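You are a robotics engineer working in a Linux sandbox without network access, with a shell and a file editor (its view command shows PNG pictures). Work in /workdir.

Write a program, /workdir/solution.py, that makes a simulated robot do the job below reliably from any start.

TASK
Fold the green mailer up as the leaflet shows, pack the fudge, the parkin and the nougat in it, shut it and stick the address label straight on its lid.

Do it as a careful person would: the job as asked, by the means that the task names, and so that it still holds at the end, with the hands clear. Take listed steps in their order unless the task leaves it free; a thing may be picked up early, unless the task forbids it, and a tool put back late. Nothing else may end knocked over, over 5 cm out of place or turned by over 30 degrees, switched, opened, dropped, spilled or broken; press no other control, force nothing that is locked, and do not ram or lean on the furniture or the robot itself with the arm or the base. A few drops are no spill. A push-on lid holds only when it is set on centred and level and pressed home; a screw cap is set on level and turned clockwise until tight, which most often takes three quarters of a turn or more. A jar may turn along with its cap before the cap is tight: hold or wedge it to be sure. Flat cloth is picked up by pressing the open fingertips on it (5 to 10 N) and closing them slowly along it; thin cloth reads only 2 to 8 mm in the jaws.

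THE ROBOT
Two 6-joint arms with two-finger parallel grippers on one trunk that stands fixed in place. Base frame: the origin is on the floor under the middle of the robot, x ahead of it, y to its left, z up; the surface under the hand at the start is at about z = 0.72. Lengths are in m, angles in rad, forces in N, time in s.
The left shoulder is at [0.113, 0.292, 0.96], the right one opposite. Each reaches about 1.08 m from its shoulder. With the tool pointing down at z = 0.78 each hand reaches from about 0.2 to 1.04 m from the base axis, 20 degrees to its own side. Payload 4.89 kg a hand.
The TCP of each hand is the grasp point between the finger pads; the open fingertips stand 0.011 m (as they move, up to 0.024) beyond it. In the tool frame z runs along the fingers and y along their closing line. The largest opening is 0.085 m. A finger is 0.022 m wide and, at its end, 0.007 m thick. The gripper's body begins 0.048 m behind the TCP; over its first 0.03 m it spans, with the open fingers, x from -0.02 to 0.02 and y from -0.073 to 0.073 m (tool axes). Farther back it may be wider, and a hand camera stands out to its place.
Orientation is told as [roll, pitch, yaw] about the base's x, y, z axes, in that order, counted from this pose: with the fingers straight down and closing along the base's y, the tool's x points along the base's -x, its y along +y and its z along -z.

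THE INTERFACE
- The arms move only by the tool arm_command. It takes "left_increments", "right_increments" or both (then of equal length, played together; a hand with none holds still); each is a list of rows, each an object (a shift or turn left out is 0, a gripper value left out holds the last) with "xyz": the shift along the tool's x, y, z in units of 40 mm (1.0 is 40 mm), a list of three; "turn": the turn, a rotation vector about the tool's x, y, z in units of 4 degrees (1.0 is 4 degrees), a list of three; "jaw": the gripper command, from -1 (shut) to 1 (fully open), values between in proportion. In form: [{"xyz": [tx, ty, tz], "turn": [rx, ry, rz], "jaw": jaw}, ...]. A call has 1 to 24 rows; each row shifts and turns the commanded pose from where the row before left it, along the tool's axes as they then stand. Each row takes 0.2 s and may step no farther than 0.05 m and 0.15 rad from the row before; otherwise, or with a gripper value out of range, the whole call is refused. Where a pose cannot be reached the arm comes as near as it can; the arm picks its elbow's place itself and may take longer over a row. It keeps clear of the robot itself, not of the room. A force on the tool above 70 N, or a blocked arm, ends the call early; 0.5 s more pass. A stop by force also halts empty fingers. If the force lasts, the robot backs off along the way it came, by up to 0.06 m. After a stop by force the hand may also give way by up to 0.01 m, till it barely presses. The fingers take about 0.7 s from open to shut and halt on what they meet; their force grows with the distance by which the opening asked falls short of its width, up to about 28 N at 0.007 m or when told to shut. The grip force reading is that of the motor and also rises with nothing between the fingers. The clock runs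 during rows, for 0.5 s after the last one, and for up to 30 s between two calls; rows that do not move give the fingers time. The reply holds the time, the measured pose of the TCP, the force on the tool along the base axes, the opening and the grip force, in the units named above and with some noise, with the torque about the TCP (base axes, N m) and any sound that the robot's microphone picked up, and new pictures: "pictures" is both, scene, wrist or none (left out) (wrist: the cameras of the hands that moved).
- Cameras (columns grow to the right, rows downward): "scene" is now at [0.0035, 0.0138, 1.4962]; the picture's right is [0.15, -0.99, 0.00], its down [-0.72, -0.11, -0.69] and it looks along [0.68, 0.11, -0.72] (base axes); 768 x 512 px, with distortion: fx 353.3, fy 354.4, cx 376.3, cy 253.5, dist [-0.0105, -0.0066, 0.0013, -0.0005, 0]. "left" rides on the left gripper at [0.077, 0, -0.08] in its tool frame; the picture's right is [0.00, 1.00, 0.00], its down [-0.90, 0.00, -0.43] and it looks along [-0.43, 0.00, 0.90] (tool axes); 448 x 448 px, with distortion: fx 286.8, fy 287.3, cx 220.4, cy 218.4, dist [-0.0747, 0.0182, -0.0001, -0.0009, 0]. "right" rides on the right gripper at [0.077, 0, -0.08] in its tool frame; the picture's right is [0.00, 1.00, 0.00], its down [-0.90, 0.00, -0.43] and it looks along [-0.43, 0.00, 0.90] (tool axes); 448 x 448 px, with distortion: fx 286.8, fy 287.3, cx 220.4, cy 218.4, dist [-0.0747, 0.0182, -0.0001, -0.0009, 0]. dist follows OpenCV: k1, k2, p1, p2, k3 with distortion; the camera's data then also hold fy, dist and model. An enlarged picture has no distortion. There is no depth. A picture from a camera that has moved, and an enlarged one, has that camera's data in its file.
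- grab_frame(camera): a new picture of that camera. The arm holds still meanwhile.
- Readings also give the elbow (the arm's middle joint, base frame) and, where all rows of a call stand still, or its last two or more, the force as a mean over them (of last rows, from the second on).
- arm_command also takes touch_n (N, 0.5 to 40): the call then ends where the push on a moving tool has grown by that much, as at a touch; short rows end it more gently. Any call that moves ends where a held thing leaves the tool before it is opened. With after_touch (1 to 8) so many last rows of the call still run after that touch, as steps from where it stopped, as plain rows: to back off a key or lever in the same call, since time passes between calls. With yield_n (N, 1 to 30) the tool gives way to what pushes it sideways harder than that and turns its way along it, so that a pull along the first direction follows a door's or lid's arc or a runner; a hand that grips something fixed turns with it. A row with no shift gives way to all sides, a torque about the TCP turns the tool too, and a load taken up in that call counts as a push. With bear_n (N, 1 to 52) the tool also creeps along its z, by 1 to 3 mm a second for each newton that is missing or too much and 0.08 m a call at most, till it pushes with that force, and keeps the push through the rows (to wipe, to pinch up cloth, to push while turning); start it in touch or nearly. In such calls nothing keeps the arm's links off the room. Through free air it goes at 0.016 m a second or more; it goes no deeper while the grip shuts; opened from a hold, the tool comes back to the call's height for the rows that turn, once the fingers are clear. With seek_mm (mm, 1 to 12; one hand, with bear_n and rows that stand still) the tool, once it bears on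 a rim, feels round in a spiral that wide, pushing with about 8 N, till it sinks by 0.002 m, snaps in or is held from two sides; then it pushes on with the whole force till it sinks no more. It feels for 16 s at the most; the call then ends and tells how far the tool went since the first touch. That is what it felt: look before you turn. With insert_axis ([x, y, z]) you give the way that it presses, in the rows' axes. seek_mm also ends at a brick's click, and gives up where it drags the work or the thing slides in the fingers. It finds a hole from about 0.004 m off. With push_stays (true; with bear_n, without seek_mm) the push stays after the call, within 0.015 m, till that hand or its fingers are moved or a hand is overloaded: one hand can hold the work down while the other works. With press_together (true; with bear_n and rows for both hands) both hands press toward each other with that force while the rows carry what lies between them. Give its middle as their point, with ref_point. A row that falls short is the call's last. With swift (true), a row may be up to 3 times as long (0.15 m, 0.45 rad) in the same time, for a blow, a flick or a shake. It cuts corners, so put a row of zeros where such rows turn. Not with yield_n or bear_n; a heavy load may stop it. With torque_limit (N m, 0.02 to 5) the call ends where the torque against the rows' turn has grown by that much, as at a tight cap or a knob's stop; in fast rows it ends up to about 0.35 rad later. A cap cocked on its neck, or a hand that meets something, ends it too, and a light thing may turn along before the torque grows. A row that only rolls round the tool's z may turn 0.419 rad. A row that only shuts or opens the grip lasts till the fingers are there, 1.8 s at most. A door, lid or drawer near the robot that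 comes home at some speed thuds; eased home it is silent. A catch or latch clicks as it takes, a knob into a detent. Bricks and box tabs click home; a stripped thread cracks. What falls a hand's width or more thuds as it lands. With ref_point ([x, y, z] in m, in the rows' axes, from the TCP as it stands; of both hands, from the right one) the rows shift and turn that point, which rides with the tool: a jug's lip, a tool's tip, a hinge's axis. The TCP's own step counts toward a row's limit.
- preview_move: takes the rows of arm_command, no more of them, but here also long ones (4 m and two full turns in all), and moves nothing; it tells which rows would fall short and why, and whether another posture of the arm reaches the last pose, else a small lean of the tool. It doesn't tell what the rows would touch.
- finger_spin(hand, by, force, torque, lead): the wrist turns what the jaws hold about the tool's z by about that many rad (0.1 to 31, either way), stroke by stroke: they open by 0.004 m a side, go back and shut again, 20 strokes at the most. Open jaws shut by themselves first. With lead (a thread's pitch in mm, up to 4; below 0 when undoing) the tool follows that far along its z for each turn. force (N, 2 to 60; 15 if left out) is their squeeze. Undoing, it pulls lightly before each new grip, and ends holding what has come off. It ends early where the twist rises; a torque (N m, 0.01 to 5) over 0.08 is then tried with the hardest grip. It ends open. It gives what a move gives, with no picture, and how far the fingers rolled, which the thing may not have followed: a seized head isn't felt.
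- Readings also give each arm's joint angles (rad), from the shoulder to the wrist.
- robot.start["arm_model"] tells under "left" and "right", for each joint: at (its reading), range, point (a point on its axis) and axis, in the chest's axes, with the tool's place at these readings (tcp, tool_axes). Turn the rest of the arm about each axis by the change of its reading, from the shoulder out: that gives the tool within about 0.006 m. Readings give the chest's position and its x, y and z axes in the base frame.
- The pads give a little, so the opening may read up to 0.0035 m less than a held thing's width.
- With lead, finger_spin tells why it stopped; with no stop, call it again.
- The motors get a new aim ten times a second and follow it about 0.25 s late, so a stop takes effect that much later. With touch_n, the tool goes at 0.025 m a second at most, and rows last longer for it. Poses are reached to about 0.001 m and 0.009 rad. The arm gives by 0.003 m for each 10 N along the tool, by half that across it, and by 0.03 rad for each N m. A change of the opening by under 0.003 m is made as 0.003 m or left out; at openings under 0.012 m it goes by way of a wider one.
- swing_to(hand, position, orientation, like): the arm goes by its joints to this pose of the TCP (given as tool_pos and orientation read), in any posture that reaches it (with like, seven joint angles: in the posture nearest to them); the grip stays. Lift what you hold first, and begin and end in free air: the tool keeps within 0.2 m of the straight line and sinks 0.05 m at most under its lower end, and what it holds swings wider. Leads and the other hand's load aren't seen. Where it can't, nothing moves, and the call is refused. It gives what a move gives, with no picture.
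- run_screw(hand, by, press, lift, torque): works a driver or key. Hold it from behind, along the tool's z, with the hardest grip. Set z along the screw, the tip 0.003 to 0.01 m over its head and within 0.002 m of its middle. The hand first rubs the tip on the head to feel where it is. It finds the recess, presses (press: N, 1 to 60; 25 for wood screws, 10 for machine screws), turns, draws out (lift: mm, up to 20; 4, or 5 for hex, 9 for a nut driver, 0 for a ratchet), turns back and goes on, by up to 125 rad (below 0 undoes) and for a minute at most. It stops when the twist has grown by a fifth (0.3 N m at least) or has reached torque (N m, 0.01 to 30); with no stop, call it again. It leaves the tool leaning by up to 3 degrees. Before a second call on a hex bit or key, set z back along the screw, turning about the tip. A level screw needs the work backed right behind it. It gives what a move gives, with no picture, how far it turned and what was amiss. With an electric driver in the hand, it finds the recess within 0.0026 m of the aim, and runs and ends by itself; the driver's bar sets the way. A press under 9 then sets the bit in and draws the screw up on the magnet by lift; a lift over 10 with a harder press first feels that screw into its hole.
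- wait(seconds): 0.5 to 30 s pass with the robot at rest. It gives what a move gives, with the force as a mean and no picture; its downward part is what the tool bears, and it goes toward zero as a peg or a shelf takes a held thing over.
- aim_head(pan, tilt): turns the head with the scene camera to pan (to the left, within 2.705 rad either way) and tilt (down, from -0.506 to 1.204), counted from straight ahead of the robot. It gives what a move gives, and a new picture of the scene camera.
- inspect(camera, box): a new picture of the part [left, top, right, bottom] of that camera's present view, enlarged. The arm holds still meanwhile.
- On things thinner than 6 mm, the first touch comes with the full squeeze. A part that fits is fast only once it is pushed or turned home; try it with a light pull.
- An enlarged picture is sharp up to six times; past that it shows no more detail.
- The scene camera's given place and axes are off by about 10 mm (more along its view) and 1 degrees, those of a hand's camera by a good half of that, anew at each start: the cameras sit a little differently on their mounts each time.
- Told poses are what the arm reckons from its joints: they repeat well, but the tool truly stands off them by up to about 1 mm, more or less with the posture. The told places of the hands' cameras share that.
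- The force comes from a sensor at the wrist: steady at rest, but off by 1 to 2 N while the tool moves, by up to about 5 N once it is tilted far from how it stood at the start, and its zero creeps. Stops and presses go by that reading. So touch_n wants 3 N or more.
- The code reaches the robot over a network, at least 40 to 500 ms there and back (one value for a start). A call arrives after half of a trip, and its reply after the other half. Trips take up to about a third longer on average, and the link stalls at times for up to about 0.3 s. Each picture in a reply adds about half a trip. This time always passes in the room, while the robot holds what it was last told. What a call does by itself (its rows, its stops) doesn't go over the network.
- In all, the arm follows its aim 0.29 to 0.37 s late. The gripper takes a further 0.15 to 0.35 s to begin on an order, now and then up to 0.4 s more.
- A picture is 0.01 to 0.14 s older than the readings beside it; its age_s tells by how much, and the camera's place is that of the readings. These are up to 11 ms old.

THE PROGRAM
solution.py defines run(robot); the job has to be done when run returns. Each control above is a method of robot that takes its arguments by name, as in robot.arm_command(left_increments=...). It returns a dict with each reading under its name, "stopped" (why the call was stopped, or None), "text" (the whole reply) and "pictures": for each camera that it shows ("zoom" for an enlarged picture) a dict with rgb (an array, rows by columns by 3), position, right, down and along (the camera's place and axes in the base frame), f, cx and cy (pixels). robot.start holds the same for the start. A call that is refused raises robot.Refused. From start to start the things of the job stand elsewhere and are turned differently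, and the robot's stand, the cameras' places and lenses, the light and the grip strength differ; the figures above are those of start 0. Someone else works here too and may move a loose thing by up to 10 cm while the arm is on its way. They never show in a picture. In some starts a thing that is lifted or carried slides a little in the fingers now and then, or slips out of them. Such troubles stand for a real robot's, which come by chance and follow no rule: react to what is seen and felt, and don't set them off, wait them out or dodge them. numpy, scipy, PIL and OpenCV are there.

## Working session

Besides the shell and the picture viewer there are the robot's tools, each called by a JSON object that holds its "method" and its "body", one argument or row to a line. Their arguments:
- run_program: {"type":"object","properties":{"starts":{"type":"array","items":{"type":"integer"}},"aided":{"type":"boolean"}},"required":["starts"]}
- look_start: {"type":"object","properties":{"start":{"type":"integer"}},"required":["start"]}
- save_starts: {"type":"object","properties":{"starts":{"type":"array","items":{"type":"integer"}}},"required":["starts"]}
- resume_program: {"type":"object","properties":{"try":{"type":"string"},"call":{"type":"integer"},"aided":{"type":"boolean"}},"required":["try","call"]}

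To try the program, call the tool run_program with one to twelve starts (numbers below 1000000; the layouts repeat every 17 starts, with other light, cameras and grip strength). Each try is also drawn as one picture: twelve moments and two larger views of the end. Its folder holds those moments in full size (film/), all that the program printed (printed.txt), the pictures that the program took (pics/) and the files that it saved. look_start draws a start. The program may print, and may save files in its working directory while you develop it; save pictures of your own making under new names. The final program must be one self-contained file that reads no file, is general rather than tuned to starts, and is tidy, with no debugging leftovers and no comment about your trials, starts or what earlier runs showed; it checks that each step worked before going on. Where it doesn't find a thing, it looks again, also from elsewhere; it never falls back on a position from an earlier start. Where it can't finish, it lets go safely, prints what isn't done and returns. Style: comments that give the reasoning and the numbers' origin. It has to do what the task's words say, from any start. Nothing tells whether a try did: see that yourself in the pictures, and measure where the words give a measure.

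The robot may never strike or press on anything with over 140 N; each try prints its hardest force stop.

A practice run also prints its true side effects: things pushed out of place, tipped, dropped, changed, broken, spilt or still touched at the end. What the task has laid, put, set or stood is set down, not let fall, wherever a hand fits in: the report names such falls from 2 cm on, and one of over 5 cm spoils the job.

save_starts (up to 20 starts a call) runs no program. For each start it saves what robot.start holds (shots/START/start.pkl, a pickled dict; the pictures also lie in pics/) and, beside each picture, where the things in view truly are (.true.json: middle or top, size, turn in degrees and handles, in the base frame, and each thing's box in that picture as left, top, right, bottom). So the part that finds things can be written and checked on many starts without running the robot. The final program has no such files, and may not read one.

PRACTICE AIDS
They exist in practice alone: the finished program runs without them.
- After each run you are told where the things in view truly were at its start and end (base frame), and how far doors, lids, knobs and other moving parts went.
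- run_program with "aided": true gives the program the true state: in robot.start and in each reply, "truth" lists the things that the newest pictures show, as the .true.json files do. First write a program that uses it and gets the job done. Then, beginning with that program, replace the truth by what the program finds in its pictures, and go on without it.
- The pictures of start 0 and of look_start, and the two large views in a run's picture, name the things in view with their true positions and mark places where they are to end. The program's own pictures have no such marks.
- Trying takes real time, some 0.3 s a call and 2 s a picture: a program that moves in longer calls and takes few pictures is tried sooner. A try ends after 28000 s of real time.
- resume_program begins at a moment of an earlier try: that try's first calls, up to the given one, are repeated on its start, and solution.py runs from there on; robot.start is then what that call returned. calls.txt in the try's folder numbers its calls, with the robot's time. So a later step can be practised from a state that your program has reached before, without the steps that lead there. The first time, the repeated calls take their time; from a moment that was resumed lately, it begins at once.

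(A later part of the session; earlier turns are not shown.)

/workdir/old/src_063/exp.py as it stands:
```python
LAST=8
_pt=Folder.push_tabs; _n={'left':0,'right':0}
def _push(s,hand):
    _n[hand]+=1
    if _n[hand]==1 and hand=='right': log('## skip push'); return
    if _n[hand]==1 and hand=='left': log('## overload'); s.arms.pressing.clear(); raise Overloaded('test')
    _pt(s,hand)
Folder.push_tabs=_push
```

```bash
cd /workdir && ls && wc -l src/*.py && cat mk.sh && cat src/exp.py
```

```text
last.sh
lf.sh
lg.sh
mk.sh
mont.py
old
pics
runs
shots
solution.py
src
start0
sum.sh
tmp
    85 src/base.py
   171 src/bench.py
   104 src/dev.py
     1 src/exp.py
   370 src/fold.py
   111 src/lid.py
    13 src/main.py
    65 src/model.py
   386 src/motion.py
   388 src/pack.py
   198 src/things.py
   299 src/vision.py
  2191 total
cd /workdir; S="src/motion.py src/model.py src/vision.py src/things.py src/bench.py src/fold.py src/lid.py src/pack.py src/main.py"
if [ "$1" = final ]; then cat $S > solution.py; else cat $S src/dev.py src/exp.py > solution.py; fi; python3 -c "import solution"
LAST=99
```

```bash
cd /workdir && cat src/things.py
```

```text
# ---------------------------------------------------------------------------
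# The sweets, the label and the free table
# ---------------------------------------------------------------------------

SWEETS = {'fudge': (95., 52.), 'parkin': (88., 55.), 'nougat': (85., 48.)}     # length and width
SWEET_HEIGHT = 16.
LABEL = (100., 92.)         # x along its print; y from the barcode, which overhangs the feeder, to the blue band
FEEDER_TOP = TABLE + 75


def block(length, width, *heights):
    return np.array(list(product((length / 2, -length / 2), (width / 2, -width / 2), heights)))


def fit_blocks(view, mask, corners, z):
    """Fit a block that stands at height z to each patch of the mask that has about its size,
    and to the two largest together, as a shadow may part them.  Its picture is convex, so it is
    compared by how far it extends in each of 24 directions.  Yields the mean misfit in mm and the frame."""
    ways = np.array([level(angle)[:2] for angle in range(0, 360, 15)]).T
    found = largest_patches(mask, 40)
    for patch in found + [np.vstack([found[0], second]) for second in found[1:2]]:
        middle = view.on_level(patch.mean(0)[None], z + corners[:, 2].mean())[0]
        scale = view.focus / np.linalg.norm(middle - view.place()[0])
        if not 0.6 < np.hypot(*np.ptp(patch, axis=0) + 1) / scale / np.ptp(corners[:, 0]) < 3:
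            continue
        extent = (patch @ ways).max(0) + 0.3

        def misfit(values):
            pixels = view.project(Frame(vec(*values[:2], z), values[2]).to_world(corners))
            return ((pixels @ ways).max(0) - extent) / scale
        best = min((optimize.least_squares(misfit, (*middle[:2], yaw), loss='soft_l1', max_nfev=20)
                    for yaw in (0, 45, 90, 135)), key=lambda fit: fit.cost)
        yield abs(best.fun).mean(), Frame(vec(*best.x[:2], z), best.x[2])


def without_specks(mask):
    square = np.ones((3, 3), np.uint8)
    closed = cv2.morphologyEx(mask.astype(np.uint8), cv2.MORPH_CLOSE, square)
    return cv2.morphologyEx(closed, cv2.MORPH_OPEN, square) > 0


def wrapper_mask(view, name):
    """Thresholds about half way from the wood to each wrapper's colour.  Glare moves
    colours toward white, so the fudge is told from the wood by its hue about white."""
    red, blue, lit = view.red, view.blue, view.light > -0.9
    mask = {'fudge': lit & (blue < 0.03) & (red > -0.33) & (red + 0.25 < 0.27 * (0.45 - blue)),
            'parkin': red > 0.42,
            'nougat': lit & (blue > 0.3) & (red < 0.35) & ((red + 0.5 * blue > 0.17) | view.clipped)}[name]
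    return without_specks(mask)


def label_mask(view):
    """What is about as light as the wood or lighter, and nearer to white in colour."""
    return (view.light > -0.15) & (view.blue > 0.22) & (view.red < -0.08) & (view.red > -0.55)


def patches(view, mask, z):
    """The places, at height z, of the mask's largest patches that are within the hands'
    range and no larger than the label."""
    places = []
    for patch in largest_patches(mask, 25):
        place = view.on_level(patch.mean(0)[None], z)[0]
        size = np.sqrt(len(patch)) * np.linalg.norm(place - view.place()[0]) / view.focus
        if (abs(place[:2] - (680, 0)) < (400, 720)).all() and size < 110:
            places.append(place)
    return places[:4]


def find_sweet(view, name, z=TABLE):
    fits = list(fit_blocks(view, wrapper_mask(view, name), block(*SWEETS[name], 0, SWEET_HEIGHT), z))
    misfit, frame = min(fits, key=lambda fit: fit[0], default=(99, None))
    return frame if misfit < 3.5 else None      # that leaves room for an end face that is lost in shadow


def find_label(view, z=FEEDER_TOP):
    """The label is the white patch of its size with a blue band 36 mm from its middle."""
    band = np.array([(x, 36, 0) for x in range(-42, 43, 2)])

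    def blueness(frame):
        return view.sample(view.blue - view.red, view.project(frame.to_world(band))).mean()
    for misfit, frame in sorted(fit_blocks(view, label_mask(view), block(*LABEL, 0), z), key=lambda fit: fit[0]):
        other, label = sorted((Frame(frame.origin, wrap(frame.yaw + half)) for half in (0, 180)), key=blueness)
        if misfit < 2.5 and blueness(label) > blueness(other) + 0.25:
            return label
    return None


def hanging_label(view, place):
    """Where a label that hangs with its far edge on the lid, near this place, will come
    to lie.  The hand hides part of it, but not its blue band, which is 89 mm long."""
    blue = view.on_level(pixels_of(without_specks((view.blue > 0.8) & (view.red < -0.7))), place.origin[2] + 4)
    blue = place.to_local(blue[np.linalg.norm(blue - place.at(0, 33), axis=1) < 75])
    middle, sides, angle = cv2.minAreaRect(np.float32(blue[:, :2]))
    if abs(max(sides) - 89) > 5 or min(sides) > 18:
        return None
    band = Frame(place.at(*middle), place.yaw + wrap(angle, 90) - 1)
    return Frame(band.at(0, -33.3), band.yaw)


def sweet_points(sweet, name):
    """Points all over a sweet's underside."""
    return sweet.to_world(list(product(*[np.linspace(-size / 2, size / 2, 7) for size in SWEETS[name]], [0])))


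class Room:
    """The table from above in cells of 5 mm: how far each is from the nearest thing.
    The sweets that are given count as loose, and have a map of their own."""
    X, Y = np.meshgrid(np.arange(100, 1300, 5.), np.arange(-900, 900, 5.), indexing='ij')
    CELLS = np.dstack([X, Y, np.full_like(X, TABLE)])

    def __init__(self, view, box, sweets=()):
        pixels = view.project(self.CELLS)
        red, blue, light, green = (view.sample(part, pixels) for part in (view.red, view.blue, view.light, view.green))
        wood = view.inside(pixels) & (abs(red + 0.2 * blue) < 0.11) & (blue < 0.27) & (light > -1.2) & (green < 0.5)
        loose = np.zeros_like(wood)
        for sweet in sweets:    # 55 mm to its corners, and its top hides 20 mm more of the table
            loose |= (np.linalg.norm(self.CELLS - sweet.origin, axis=2) < 80) & (green < 0.5) & ~wood
        blank = self.to_blank([box]) <= 10
        flat = ~without_specks(~wood & (green < 0.5) & ~blank & ~loose)
        self.front = self.X[np.argmax(flat[:, abs(self.Y[0]) < 250].mean(1) > 0.8), 0]    # the table's near edge
        # The mailer may overhang the near edge, but not as far as the robot's trunk.
        self.to_things = self.distances(~(flat | (self.X < self.front + 20)) | (self.X < 185))
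        self.to_anything = self.distances(without_specks(~wood & ~loose))
        self.to_sweets = self.distances(without_specks(loose))

    @staticmethod
    def distances(taken):
        return 5 * ndimage.distance_transform_edt(~taken) if taken.any() else np.full(taken.shape, 1e3)

    def to_blank(self, frames):
        """The distances from all that the flat blank covers at these frames."""
        return self.distances(np.any([panel_at(frame.to_local(self.CELLS)) >= 0 for frame in frames], axis=0))

    def at(self, points, distances):
        cells = np.round((points[..., :2] - (self.X[0, 0], self.Y[0, 0])) / 5).astype(int)
        row, column = np.moveaxis(np.clip(cells, 0, np.array(self.X.shape) - 1), -1, 0)
        return distances[row, column]

    def free_shift(self, outline, aim, distances):
        """A straight shift of 120 mm, about the way of aim, on which this outline meets nothing."""
        def merit(angle):
            swept = outline + np.arange(20, 121, 10)[:, None, None] * level(heading(aim) + angle)
            return min(self.at(swept, distances).min(), 15) - abs(angle) / 10
        return 120 * level(heading(aim) + max(range(-70, 71, 10), key=merit))

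    def ways(self, start, goal):
        """Ways to slide the blank from one frame to another, the roomiest first.
        A way has one stop and shares the turn among its legs."""
        first, change = vec(*start.at(*MIDDLE)[:2], start.yaw), wrap(goal.yaw - start.yaw)
        knots = np.array([
            [first, (x, y, start.yaw + before * total), (x, y, start.yaw + after * total),
             (*goal.at(*MIDDLE)[:2], start.yaw + total)]
            for x in np.arange(max(400, self.front + 130), 740, 40) for y in range(-200, 300, 40)
            for before, after in ((0, 0), (0, 0.5), (0, 1), (0.25, 0.75), (0.5, 0.5), (0.5, 1), (1, 1))
            for total in (change, change - np.copysign(360, change)) if abs(total) < 230])
        places = knots[:, :-1, None] + np.linspace(0, 1, 21)[1:, None] * np.diff(knots, axis=1)[:, :, None]
        x, y = (RIM[RIM_CUT][::4] - MIDDLE).T[:2]
        px, py, yaw = np.moveaxis(places.reshape(len(knots), -1, 3, 1), 2, 0)
        rim = np.stack([px + cos(yaw) * x - sin(yaw) * y, py + sin(yaw) * x + cos(yaw) * y], -1)
        room, spare = (self.at(rim, distances).min(-1) for distances in (self.to_things, self.to_sweets))
        length = np.linalg.norm(np.diff(knots, axis=1) * (1, 1, 3), axis=2).sum(1)
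        # Near its start the blank has only the room that it was given.  More than 30 mm
        # of room gain nothing, and a sweet counts for less, since it can be moved aside.
        merit = (np.minimum(room[:, 4:].min(1), 30) + np.minimum(room.min(1), 10) + 0.3 * np.minimum(room, 35).mean(1)
                 + 0.3 * np.minimum(spare.min(1), 30) + 0.2 * np.minimum(spare, 30).mean(1) - length / 100)
        for best in np.argsort(-merit)[:400]:
            middles = map(on_table, places[best, :, 1::2].reshape(-1, 3))
            yield [Frame(middle.at(*-MIDDLE), middle.yaw) for middle in middles]


class Eyes:
    """Takes pictures and keeps what is known of each camera."""

    def __init__(self, arms):
        self.arms = arms
        self.errors = {camera: np.zeros(6) for camera in ('scene', *HANDS)}
        self.woods = {}
        start = arms.reading['pictures']
        self.scene = self.view(start['scene'], 'scene')

    def view(self, picture, camera):
        view = View(picture, camera, self.errors[camera], self.woods.get(camera, self.woods.get('scene')))
        self.woods[camera] = view.wood
        return view

    def grab(self, camera):
        return self.view(self.arms.call('grab_frame', camera=camera)['pictures'][camera], camera)

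    def zoom(self, points, margin=40.):
        """An enlarged picture of the scene camera that holds these points; it gains nothing past six times."""
        pixels = self.scene.project(np.vstack([points + margin * way for way in np.vstack([np.eye(3), -np.eye(3)])]))
        size = self.scene.size
        half = size * np.clip((np.ptp(pixels, axis=0) / size).max(), 0.17, 1) / 2
        middle = np.clip((pixels.min(0) + pixels.max(0)) / 2, half, size - half)
        box = [int(round(value)) for value in (*(middle - half), *(middle + half))]
        return self.view(self.arms.call('inspect', camera='scene', box=box)['pictures']['zoom'], 'scene')
```

```bash
cd /workdir && cat src/pack.py src/main.py
```

```text
# ---------------------------------------------------------------------------
# The sweets and the label, and the job as a whole
# ---------------------------------------------------------------------------

# Sweets are carried just over the others, and lifted over the wall only at the last.
LOW, OVER_WALL = TABLE + 30, TABLE + 90
LANE = 265.                 # this far left of the mailer's middle, gripper and camera pass the lid's wing
LID_TOP = 75.
LABEL_SHIFT = 18.           # the leaflet shows the label this far right of the lid's middle
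# The hand comes to the label 32 degrees from level; any flatter, and the forearm
# would meet the table.
LABEL_DIP = 32.


def sweet_grip(sweet, name, yaw):
    """The left hand's grip: at the middle, where the sweet's weight does not twist it,
    and with the tips 4 mm up.  The hand leans 7 degrees toward its camera, which keeps
    its body 12 mm clear of the open lid."""
    return tip_pose(sweet.origin + 4 * UP, yaw, SWEETS[name][1], 7, yaw + 180)


def label_grip(label, flip, back=15., opening=0.):
    """The right hand's grip on the label's near right corner, or drawn back from it."""
    tip = label.at(36, -15.3 - back * cos(LABEL_DIP), back * sin(LABEL_DIP))
    return tip_pose(tip, label.yaw + flip, 0, 90 - LABEL_DIP, label.yaw - 90).jaws(opening)


def peeled(label, flip):
    """That grip with the label's right third curled up.  Peeled from its side like this
    it comes off with no force, whereas a straight pull tips the feeder."""
    return label_grip(label, flip).turned(label.at(LABEL[0] / 6, 0), label.way(0, -14))


class Job(Folder):
    def __init__(self, robot):
        super().__init__(robot)
        self.goal = None        # where the mailer is folded
        self.packed = []
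        self.unseen = None      # where a hand's camera last missed what the head had found

    def confirmed(self, thing, close):
        """A thing's frame after a hand's close look.  If that shows nothing, the head has
        to look again; if it finds the thing at the same place, the hand's camera is dazzled."""
        if close is None and (self.unseen is None or np.linalg.norm(thing.origin - self.unseen) > 5):
            self.unseen = thing.origin
            raise Missed('it is no longer there')
        return close or thing

    # -- the sweets ---------------------------------------------------------

    def find_sweet(self, name):
        """Each patch of its colour is looked at enlarged, and else by the left hand from above."""
        for view in self.overviews():
            guesses = patches(view, wrapper_mask(view, name), TABLE + SWEET_HEIGHT / 2)
            closer = chain((self.eyes.zoom(guess[None], 90) for guess in guesses),
                           (self.look_down('left', guess) for guess in guesses))
            for guess, close in zip([*guesses, *guesses], closer):
                sweet = find_sweet(close, name, self.floor_at(guess))
                if sweet:
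                    return sweet
        raise Failed(f'the {name} is not to be seen')

    def floor_at(self, point):
        """The height of what a sweet lies on at this point."""
        x, y, _ = abs(self.box.to_local(point))
        if x < 35 and y < 45:
            return TABLE + CARD + SWEET_HEIGHT * len(self.packed)
        return TABLE + CARD * (x < HALF_LENGTH and y < HALF_DEPTH)

    def can_grip(self, name, sweet):
        grip = sweet_grip(sweet, name, wrist_yaw('left', sweet.origin, sweet.yaw, 180)).jaws(SWEETS[name][1] + 18)
        return self.is_clear('left', grip, 120)

    def draw_out(self, name, sweet):
        """Slide a sweet that can't be gripped where it lies: toward the middle of the mailer
        if it has fallen into it, and else toward the free table on its left."""
        if self.floor_at(sweet.origin) > TABLE:
            by = (self.box.origin - sweet.origin) * (1, 1, 0)
        else:
            self.park()
            room = Room(self.eyes.grab('scene'), self.box, [sweet])
            by = room.free_shift(sweet_points(sweet, name), self.goal.at(-380, 100) - sweet.origin, room.to_anything)
        self.slide('left', sweet.origin + SWEET_HEIGHT * UP, by, 8)

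    def pick(self, name, sweet):
        """Grip a sweet across its width and lift it a little.  The jaws are told 5 mm less
        than that width: firm, but short of their full force, which they reach at 7."""
        arms, width = self.arms, SWEETS[name][1]
        for _ in range(ATTEMPTS):
            if not self.can_grip(name, sweet):
                self.draw_out(name, sweet)
                raise Missed('it had to be drawn out')
            yaw = wrist_yaw('left', sweet.origin, sweet.yaw, 180)
            arms.travel({'left': sweet_grip(sweet, name, yaw).jaws(OPEN).at_height(CLEAR)}, CLEAR)
            before, sweet = sweet, self.confirmed(sweet, find_sweet(self.eyes.grab('left'), name, sweet.origin[2]))
            if np.linalg.norm(sweet.origin - before.origin) < 15:
                break
        grip = sweet_grip(sweet, name, yaw + wrap(sweet.yaw - yaw, 180))
        arms.go('left', grip.jaws(width + 18).shifted(40 * UP))
        self.come_down('left', grip.jaws(width + 18))
        arms.jaws('left', width - 5)
        if abs(arms.opening('left') - width + 1) > 3 or arms.go('left', arms.aim['left'].shifted(12 * UP), step=10):
            arms.jaws('left', width + 18)
            raise Missed('the grip did not take')

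    def carry(self, name, *poses):
        arms, width = self.arms, SWEETS[name][1]
        stopped = arms.go('left', *[pose.jaws(width - 5) for pose in poses], step=35, swing=6)
        if stopped or arms.opening('left') < width - 4:
            raise Missed('it slipped from the fingers')

    def set_down(self, name, pose, *by_way_of):
        self.carry(name, *by_way_of, pose.shifted(8 * UP))
        self.arms.feel('left', -11 * UP, 3, 1)
        self.arms.jaws('left', SWEETS[name][1] + 12)
        self.arms.go('left', self.arms.aim['left'].shifted(30 * UP))

    def move_aside(self, name, sweet, way):
        """Lay a sweet on a free spot of the table, left of the goal and off the blank's way."""
        self.park()
        room = Room(self.eyes.grab('scene'), self.box, [sweet])
        spots = self.goal.to_world(list(product(range(-330, -700, -20), range(-80, 320, 20), [0])))
        free = np.minimum(room.at(spots, room.to_anything), room.at(spots, room.to_blank([self.goal, *way])) - 15)
        # 90 mm are room for the open hand; beyond x = 830 it can no longer rise over the sweet.
        merit = np.minimum(free, 90) - np.linalg.norm(spots - sweet.origin, axis=1) / 20 - 99 * (spots[:, 0] > 830)
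        spot = spots[np.argmax(merit)]
        self.pick(name, sweet)
        put = sweet_grip(Frame(spot, 0), name, wrist_yaw('left', spot, self.arms.aim['left'].yaw, 180))
        self.carry(name, self.arms.aim['left'].at_height(LOW), put.at_height(LOW))
        self.set_down(name, put)

    def lay_ready(self, name):
        """Make sure that a sweet lies where the hands that fold pass it, and where the lid
        will neither hide it nor bar the way to it."""
        for _ in range(ATTEMPTS + 2):
            sweet = self.find_sweet(name)
            x, y, _ = self.goal.to_local(sweet_points(sweet, name)).T
            if self.goal.to_local(sweet.origin)[0] < -LANE and ((x < -300) | (y > 110)).all():
                return
            try:
                self.move_aside(name, sweet, [])
            except Missed:
                self.withdraw()
        raise Failed(f'the {name} is in the way')

    def bring_beside(self, name):
        """Carry the sweet round the lid's wing to the left wall, and see that the mailer is still there."""
        def beside(x, y):
            return sweet_grip(Frame(self.box.at(x, y), 0), name, self.box.yaw + 90).at_height(LOW)
        low = self.arms.aim['left'].at_height(LOW)
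        x, _, _ = self.box.to_local(low.tip)
        self.carry(name, low, low.shifted(self.box.way(min(0, -LANE - x), 0)), beside(-LANE, 10))
        self.check()
        self.carry(name, beside(-200, -4))

    def slid(self, name):
        """How far the sweet has slid lengthwise between the fingers.  One that has
        tipped does not fit its level outline; it would hang down and catch the wall."""
        pose = self.arms.aim['left']
        held = find_sweet(self.eyes.grab('left'), name, pose.tip[2] - 4)
        if held is None or np.linalg.norm((held.origin - pose.tip)[:2]) > 12:
            raise Missed('it has tipped in the fingers')
        return (held.origin - pose.tip) @ level(pose.yaw)

    def put_in(self, name):
        """The sweets are stacked in the middle, where neither the wings nor the tuck meet
        them: those leave 162 by 101 mm free, from 4 mm behind the middle."""
        arms = self.arms
        self.pick(name, self.find_sweet(name))
        if abs(self.box.to_local(arms.aim['left'].tip)[0]) > HALF_LENGTH:
            self.bring_beside(name)
        place = Frame(self.box.at(0, 4, CARD + SWEET_HEIGHT * len(self.packed)), self.box.yaw + 90)
        put = sweet_grip(place, name, place.yaw).shifted(-self.slid(name) * level(place.yaw))
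        self.set_down(name, put, arms.aim['left'].at_height(OVER_WALL), put.at_height(OVER_WALL))
        put = put.jaws(OPEN)
        arms.go('left', put.at_height(OVER_WALL), put.at_height(CLEAR).shifted(self.box.way(0, -14)))
        sweet = find_sweet(self.eyes.grab('left'), name, place.origin[2])
        arms.go('left', arms.aim['left'].shifted(self.box.way(-LANE, -20)))
        if (sweet is None or (abs(place.to_local(sweet.origin)[:2]) > (9, 15)).any()
                or abs(wrap(sweet.yaw - place.yaw, 180)) > 10):
            raise Missed('it does not lie square on the stack')

    def pack(self, name):
        for _ in range(ATTEMPTS + 2):
            try:
                self.put_back()
                self.put_in(name)
                self.packed.append(name)
                return
            except Missed:
                self.withdraw()
                self.see()
        raise Failed(f'the {name} is not in the mailer')

    # -- the label ----------------------------------------------------------

    def find_label(self):
        for view in self.overviews():
            for guess in patches(view, label_mask(view), FEEDER_TOP):
                label = find_label(self.eyes.zoom(guess[None], 90))
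                if label:
                    return label
        raise Failed('the label is not to be seen')

    def peel_label(self, place):
        """Take the label off the feeder; returns the grip's flip."""
        arms, label = self.arms, self.find_label()

        def poses(flip):
            grips = product((label, place), (15, 55), (0, 80))
            return [peeled(label, flip), *[label_grip(at, flip, back).shifted(z * UP) for at, back, z in grips]]
        flip = next((flip for flip in (180, 0) if reaches('right', *poses(flip))), None)
        if flip is None:
            raise Failed('the label is out of reach')
        for _ in range(ATTEMPTS):
            arms.travel({'right': label_grip(label, flip, 70, OPEN).shifted(70 * UP)}, TABLE + 200)
            before, label = label, self.confirmed(label, find_label(self.eyes.grab('right')))
            if gap_between(label, before) < 15:
                break
        arms.go('right', label_grip(label, flip, 55, 50))
        arms.settle('right')
        self.come_down('right', label_grip(label, flip, 15, 50))
        arms.jaws('right', 0)
        grip, slack = arms.aim['right'], arms.force('right')
        if arms.holds('right'):
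            arms.insist('right', peeled(label, flip), swing=2)
            arms.insist('right', peeled(label, flip).shifted(6 * UP), step=1)
            if (slack - arms.force('right'))[2] < 6:    # if it still stuck, this lift would pull harder
                arms.insist('right', grip.shifted(30 * UP), step=8, swing=4)
                arms.insist('right', grip.shifted(80 * UP), step=20)
                return flip
            arms.insist('right', grip, swing=2)
        arms.jaws('right', 50)
        arms.go('right', label_grip(label, flip, 70, 50))
        raise Missed('it did not come off')

    def lay_label(self, place, flip):
        """The label sticks where it first lies flat, so it is lowered just once.  Until
        then only its far edge slides on the lid, and it can be put straight."""
        arms = self.arms
        arms.insist('right', label_grip(place, flip).shifted(80 * UP), step=20, swing=4)
        arms.settle('right')
        aim = place
        for _ in range(ATTEMPTS):
            arms.insist('right', label_grip(aim, flip).shifted(20 * UP), step=5, swing=2)
            label = hanging_label(self.eyes.zoom(place.origin[None], 110), place)
            if label is None and not arms.holds('right'):
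                raise Failed('the label slipped from the fingers')
            if label is None or gap_between(label, place) < 6:
                break
            aim = Frame(place.to_world(label.to_local(aim.origin)), aim.yaw + wrap(place.yaw - label.yaw))
        arms.insist('right', label_grip(aim, flip), step=5)
        # The left hand holds it down while the right draws its finger out from under it.
        arms.travel({'left': tip_pose(place.at(-8, 18, 25), place.yaw, 0, 20, place.yaw + 180)}, CLEAR)
        arms.go('left', arms.aim['left'].shifted(-15 * UP))
        arms.press('left', 6)
        arms.jaws('right', 12)
        arms.insist('right', label_grip(aim, flip, 55, 12), step=5)
        arms.let_up('left')
        self.park('right')
        for x, y in product((-33, 0, 33), (31, 0, -31)):    # press each ninth of it on
            arms.go('left', tip_pose(place.at(x, y, 6), place.yaw + 90))
            arms.feel('left', -14 * UP, 6)
            arms.go('left', arms.aim['left'].at_height(place.origin[2] + 8))

    def stick_label(self):
        for _ in range(ATTEMPTS):
            place = Frame(self.box.at(LABEL_SHIFT, 0, LID_TOP), self.box.yaw)
            try:
                flip = self.peel_label(place)
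                break
            except Missed:
                self.withdraw()
                self.see()
        else:
            raise Failed('the label does not come off the feeder')
        self.lay_label(place, flip)
        view = self.see()
        label = find_label(view, place.origin[2])
        if label is None or gap_between(label, place) > 12:
            raise Failed('the label is not straight on the lid')

    # -- the job ------------------------------------------------------------

    def workplace(self):
        """Where the mailer is folded: square in front of the robot, or as far left as it
        takes to give the right hand room beside the feeder.  It is then turned so that
        the right hand still reaches the tuck, and set so that the table is under its flaps."""
        room = Room(self.eyes.grab('scene'), self.box)
        beside = np.array(list(product(range(100, 320, 10), range(-100, 200, 10), [0])))
        goals = [Frame(vec(max(480, room.front + 80 + 0.8 * y), y, TABLE), SQUARE - y / 6) for y in range(0, 151, 10)]
        return max(goals, key=lambda goal: min(room.at(goal.to_world(beside), room.to_things).min(), 20))

    def make_room(self):
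        """Clear the workplace and the way to it of sweets, and bring the front wall within
        reach.  Returns the plan for sliding the mailer there."""
        for _ in range(3 * ATTEMPTS):
            sweets = {name: self.find_sweet(name) for name in SWEETS}
            self.park()
            room = Room(self.eyes.grab('scene'), self.box, sweets.values())
            plan = plan_drag(self.box, room.ways(self.box, self.goal))
            fingers = Frame(self.box.at(0, -40), self.box.yaw)      # they pry from before the front edge
            way = [fingers, *(plan[0] if plan else next(room.ways(self.box, self.goal)))]
            swept = room.to_blank(way)
            hindering = [name for name in SWEETS if room.at(sweet_points(sweets[name], name), swept).min() < 10]
            try:
                if hindering:
                    self.move_aside(hindering[0], sweets[hindering[0]], way)
                elif 'front' not in self.folds and plan_front(self.box)[0] < 10:
                    middle, rim = self.box.at(*MIDDLE), self.box.to_world(RIM[RIM_CUT])
                    by = room.free_shift(rim, self.goal.at(*MIDDLE) - middle, room.to_things)
                    self.slide(HANDS[int(middle[1] < 0)], middle + CARD * UP, by, 20)
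                else:
                    return plan
            except Missed:
                self.withdraw()
            self.see()
        raise Failed('there is no room to fold the mailer')

    def put_back(self):
        """Slide the mailer back to its place if someone has moved it."""
        if gap_between(self.box, self.goal) > 35:
            self.drag(plan_drag(self.box, [[self.goal]], -60))      # beside the sweets
            self.see()

    def work(self, step, done, trouble, **expected):
        self.achieve(lambda: (self.put_back(), step()), done, trouble, **expected)

    def find_mailer(self):
        self.calibrate()
        self.goal = self.workplace()

    # Each step names the angles at which its creases should rest.  It counts as done
    # within about 12 degrees of them, which the step after it takes up.

    def front_wall(self):
        self.achieve(lambda: (self.make_room(), self.raise_front()), lambda: self.folds['front'] > 72,
                     'the front wall does not stay up', front=82)

    def square_up(self):
        self.achieve(lambda: self.drag(self.make_room()), lambda: gap_between(self.box, self.goal) < 15,
                     'the mailer does not follow the hand')
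        for name in SWEETS:
            self.lay_ready(name)

    def back_wall(self):
        self.work(self.raise_back, lambda: self.folds['back'] > 68, 'the back wall does not stay up', back=80, lid=0)

    def ears(self, hand):
        ears = {f'{hand} {wall} ear': 85 for wall in ('front', 'back')}
        self.work(partial(self.fold_ears, hand), lambda: min(self.folds[name] for name in ears) > 72,
                  'an ear does not stay in', **ears)

    def side_wall(self, hand):
        self.arms.clicks = 0
        self.work(partial(self.fold_side, hand), lambda: hand in self.locked, 'a side wall does not lock')

    def wing(self, hand):
        self.work(partial(self.fold_wing, hand), lambda: self.folds[hand + ' wing'] > 88, 'a wing does not stay in',
                  **{hand + ' wing': 97})

    def tuck(self):
        self.work(partial(self.work_lid, self.crease_tuck), lambda: self.folds.get('tuck', 0) > 32,
                  'the tuck does not stay bent')

    def lid(self):
        def step():
            if self.folds['lid'] > 15:
                self.work_lid(self.reopen_lid)
            if self.folds['tuck'] < 32:
                self.work_lid(self.crease_tuck)
            self.work_lid(self.shut_lid)
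        self.work(step, lambda: self.folds['lid'] > SHUT, 'the lid does not stay shut')

    def steps(self):
        return [('finding the mailer', self.find_mailer),
                ('the front wall', self.front_wall),
                ('turning the mailer', self.square_up),
                ('the back wall', self.back_wall),
                *[(f'the {hand} ears', partial(self.ears, hand)) for hand in HANDS],
                *[(f'the {hand} side', partial(self.side_wall, hand)) for hand in HANDS[::-1]],
                *[(f'packing the {name}', partial(self.pack, name)) for name in SWEETS],
                *[(f'the {hand} wing', partial(self.wing, hand)) for hand in HANDS],
                ('the tuck', self.tuck),
                ('shutting the lid', self.lid),
                ('the label', self.stick_label)]


def run(robot):
    job = Job(robot)
    to_do = job.steps()
    try:
        while to_do:
            to_do[0][1]()
            to_do.pop(0)
    except Exception as trouble:    # whatever went wrong, the hands must not stay on the work
        print(f'Stopped: {trouble}.  Not done: ' + ', '.join(name for name, _ in to_do) + '.')
        with suppress(Failed, Missed, robot.Refused):
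            job.withdraw()
```

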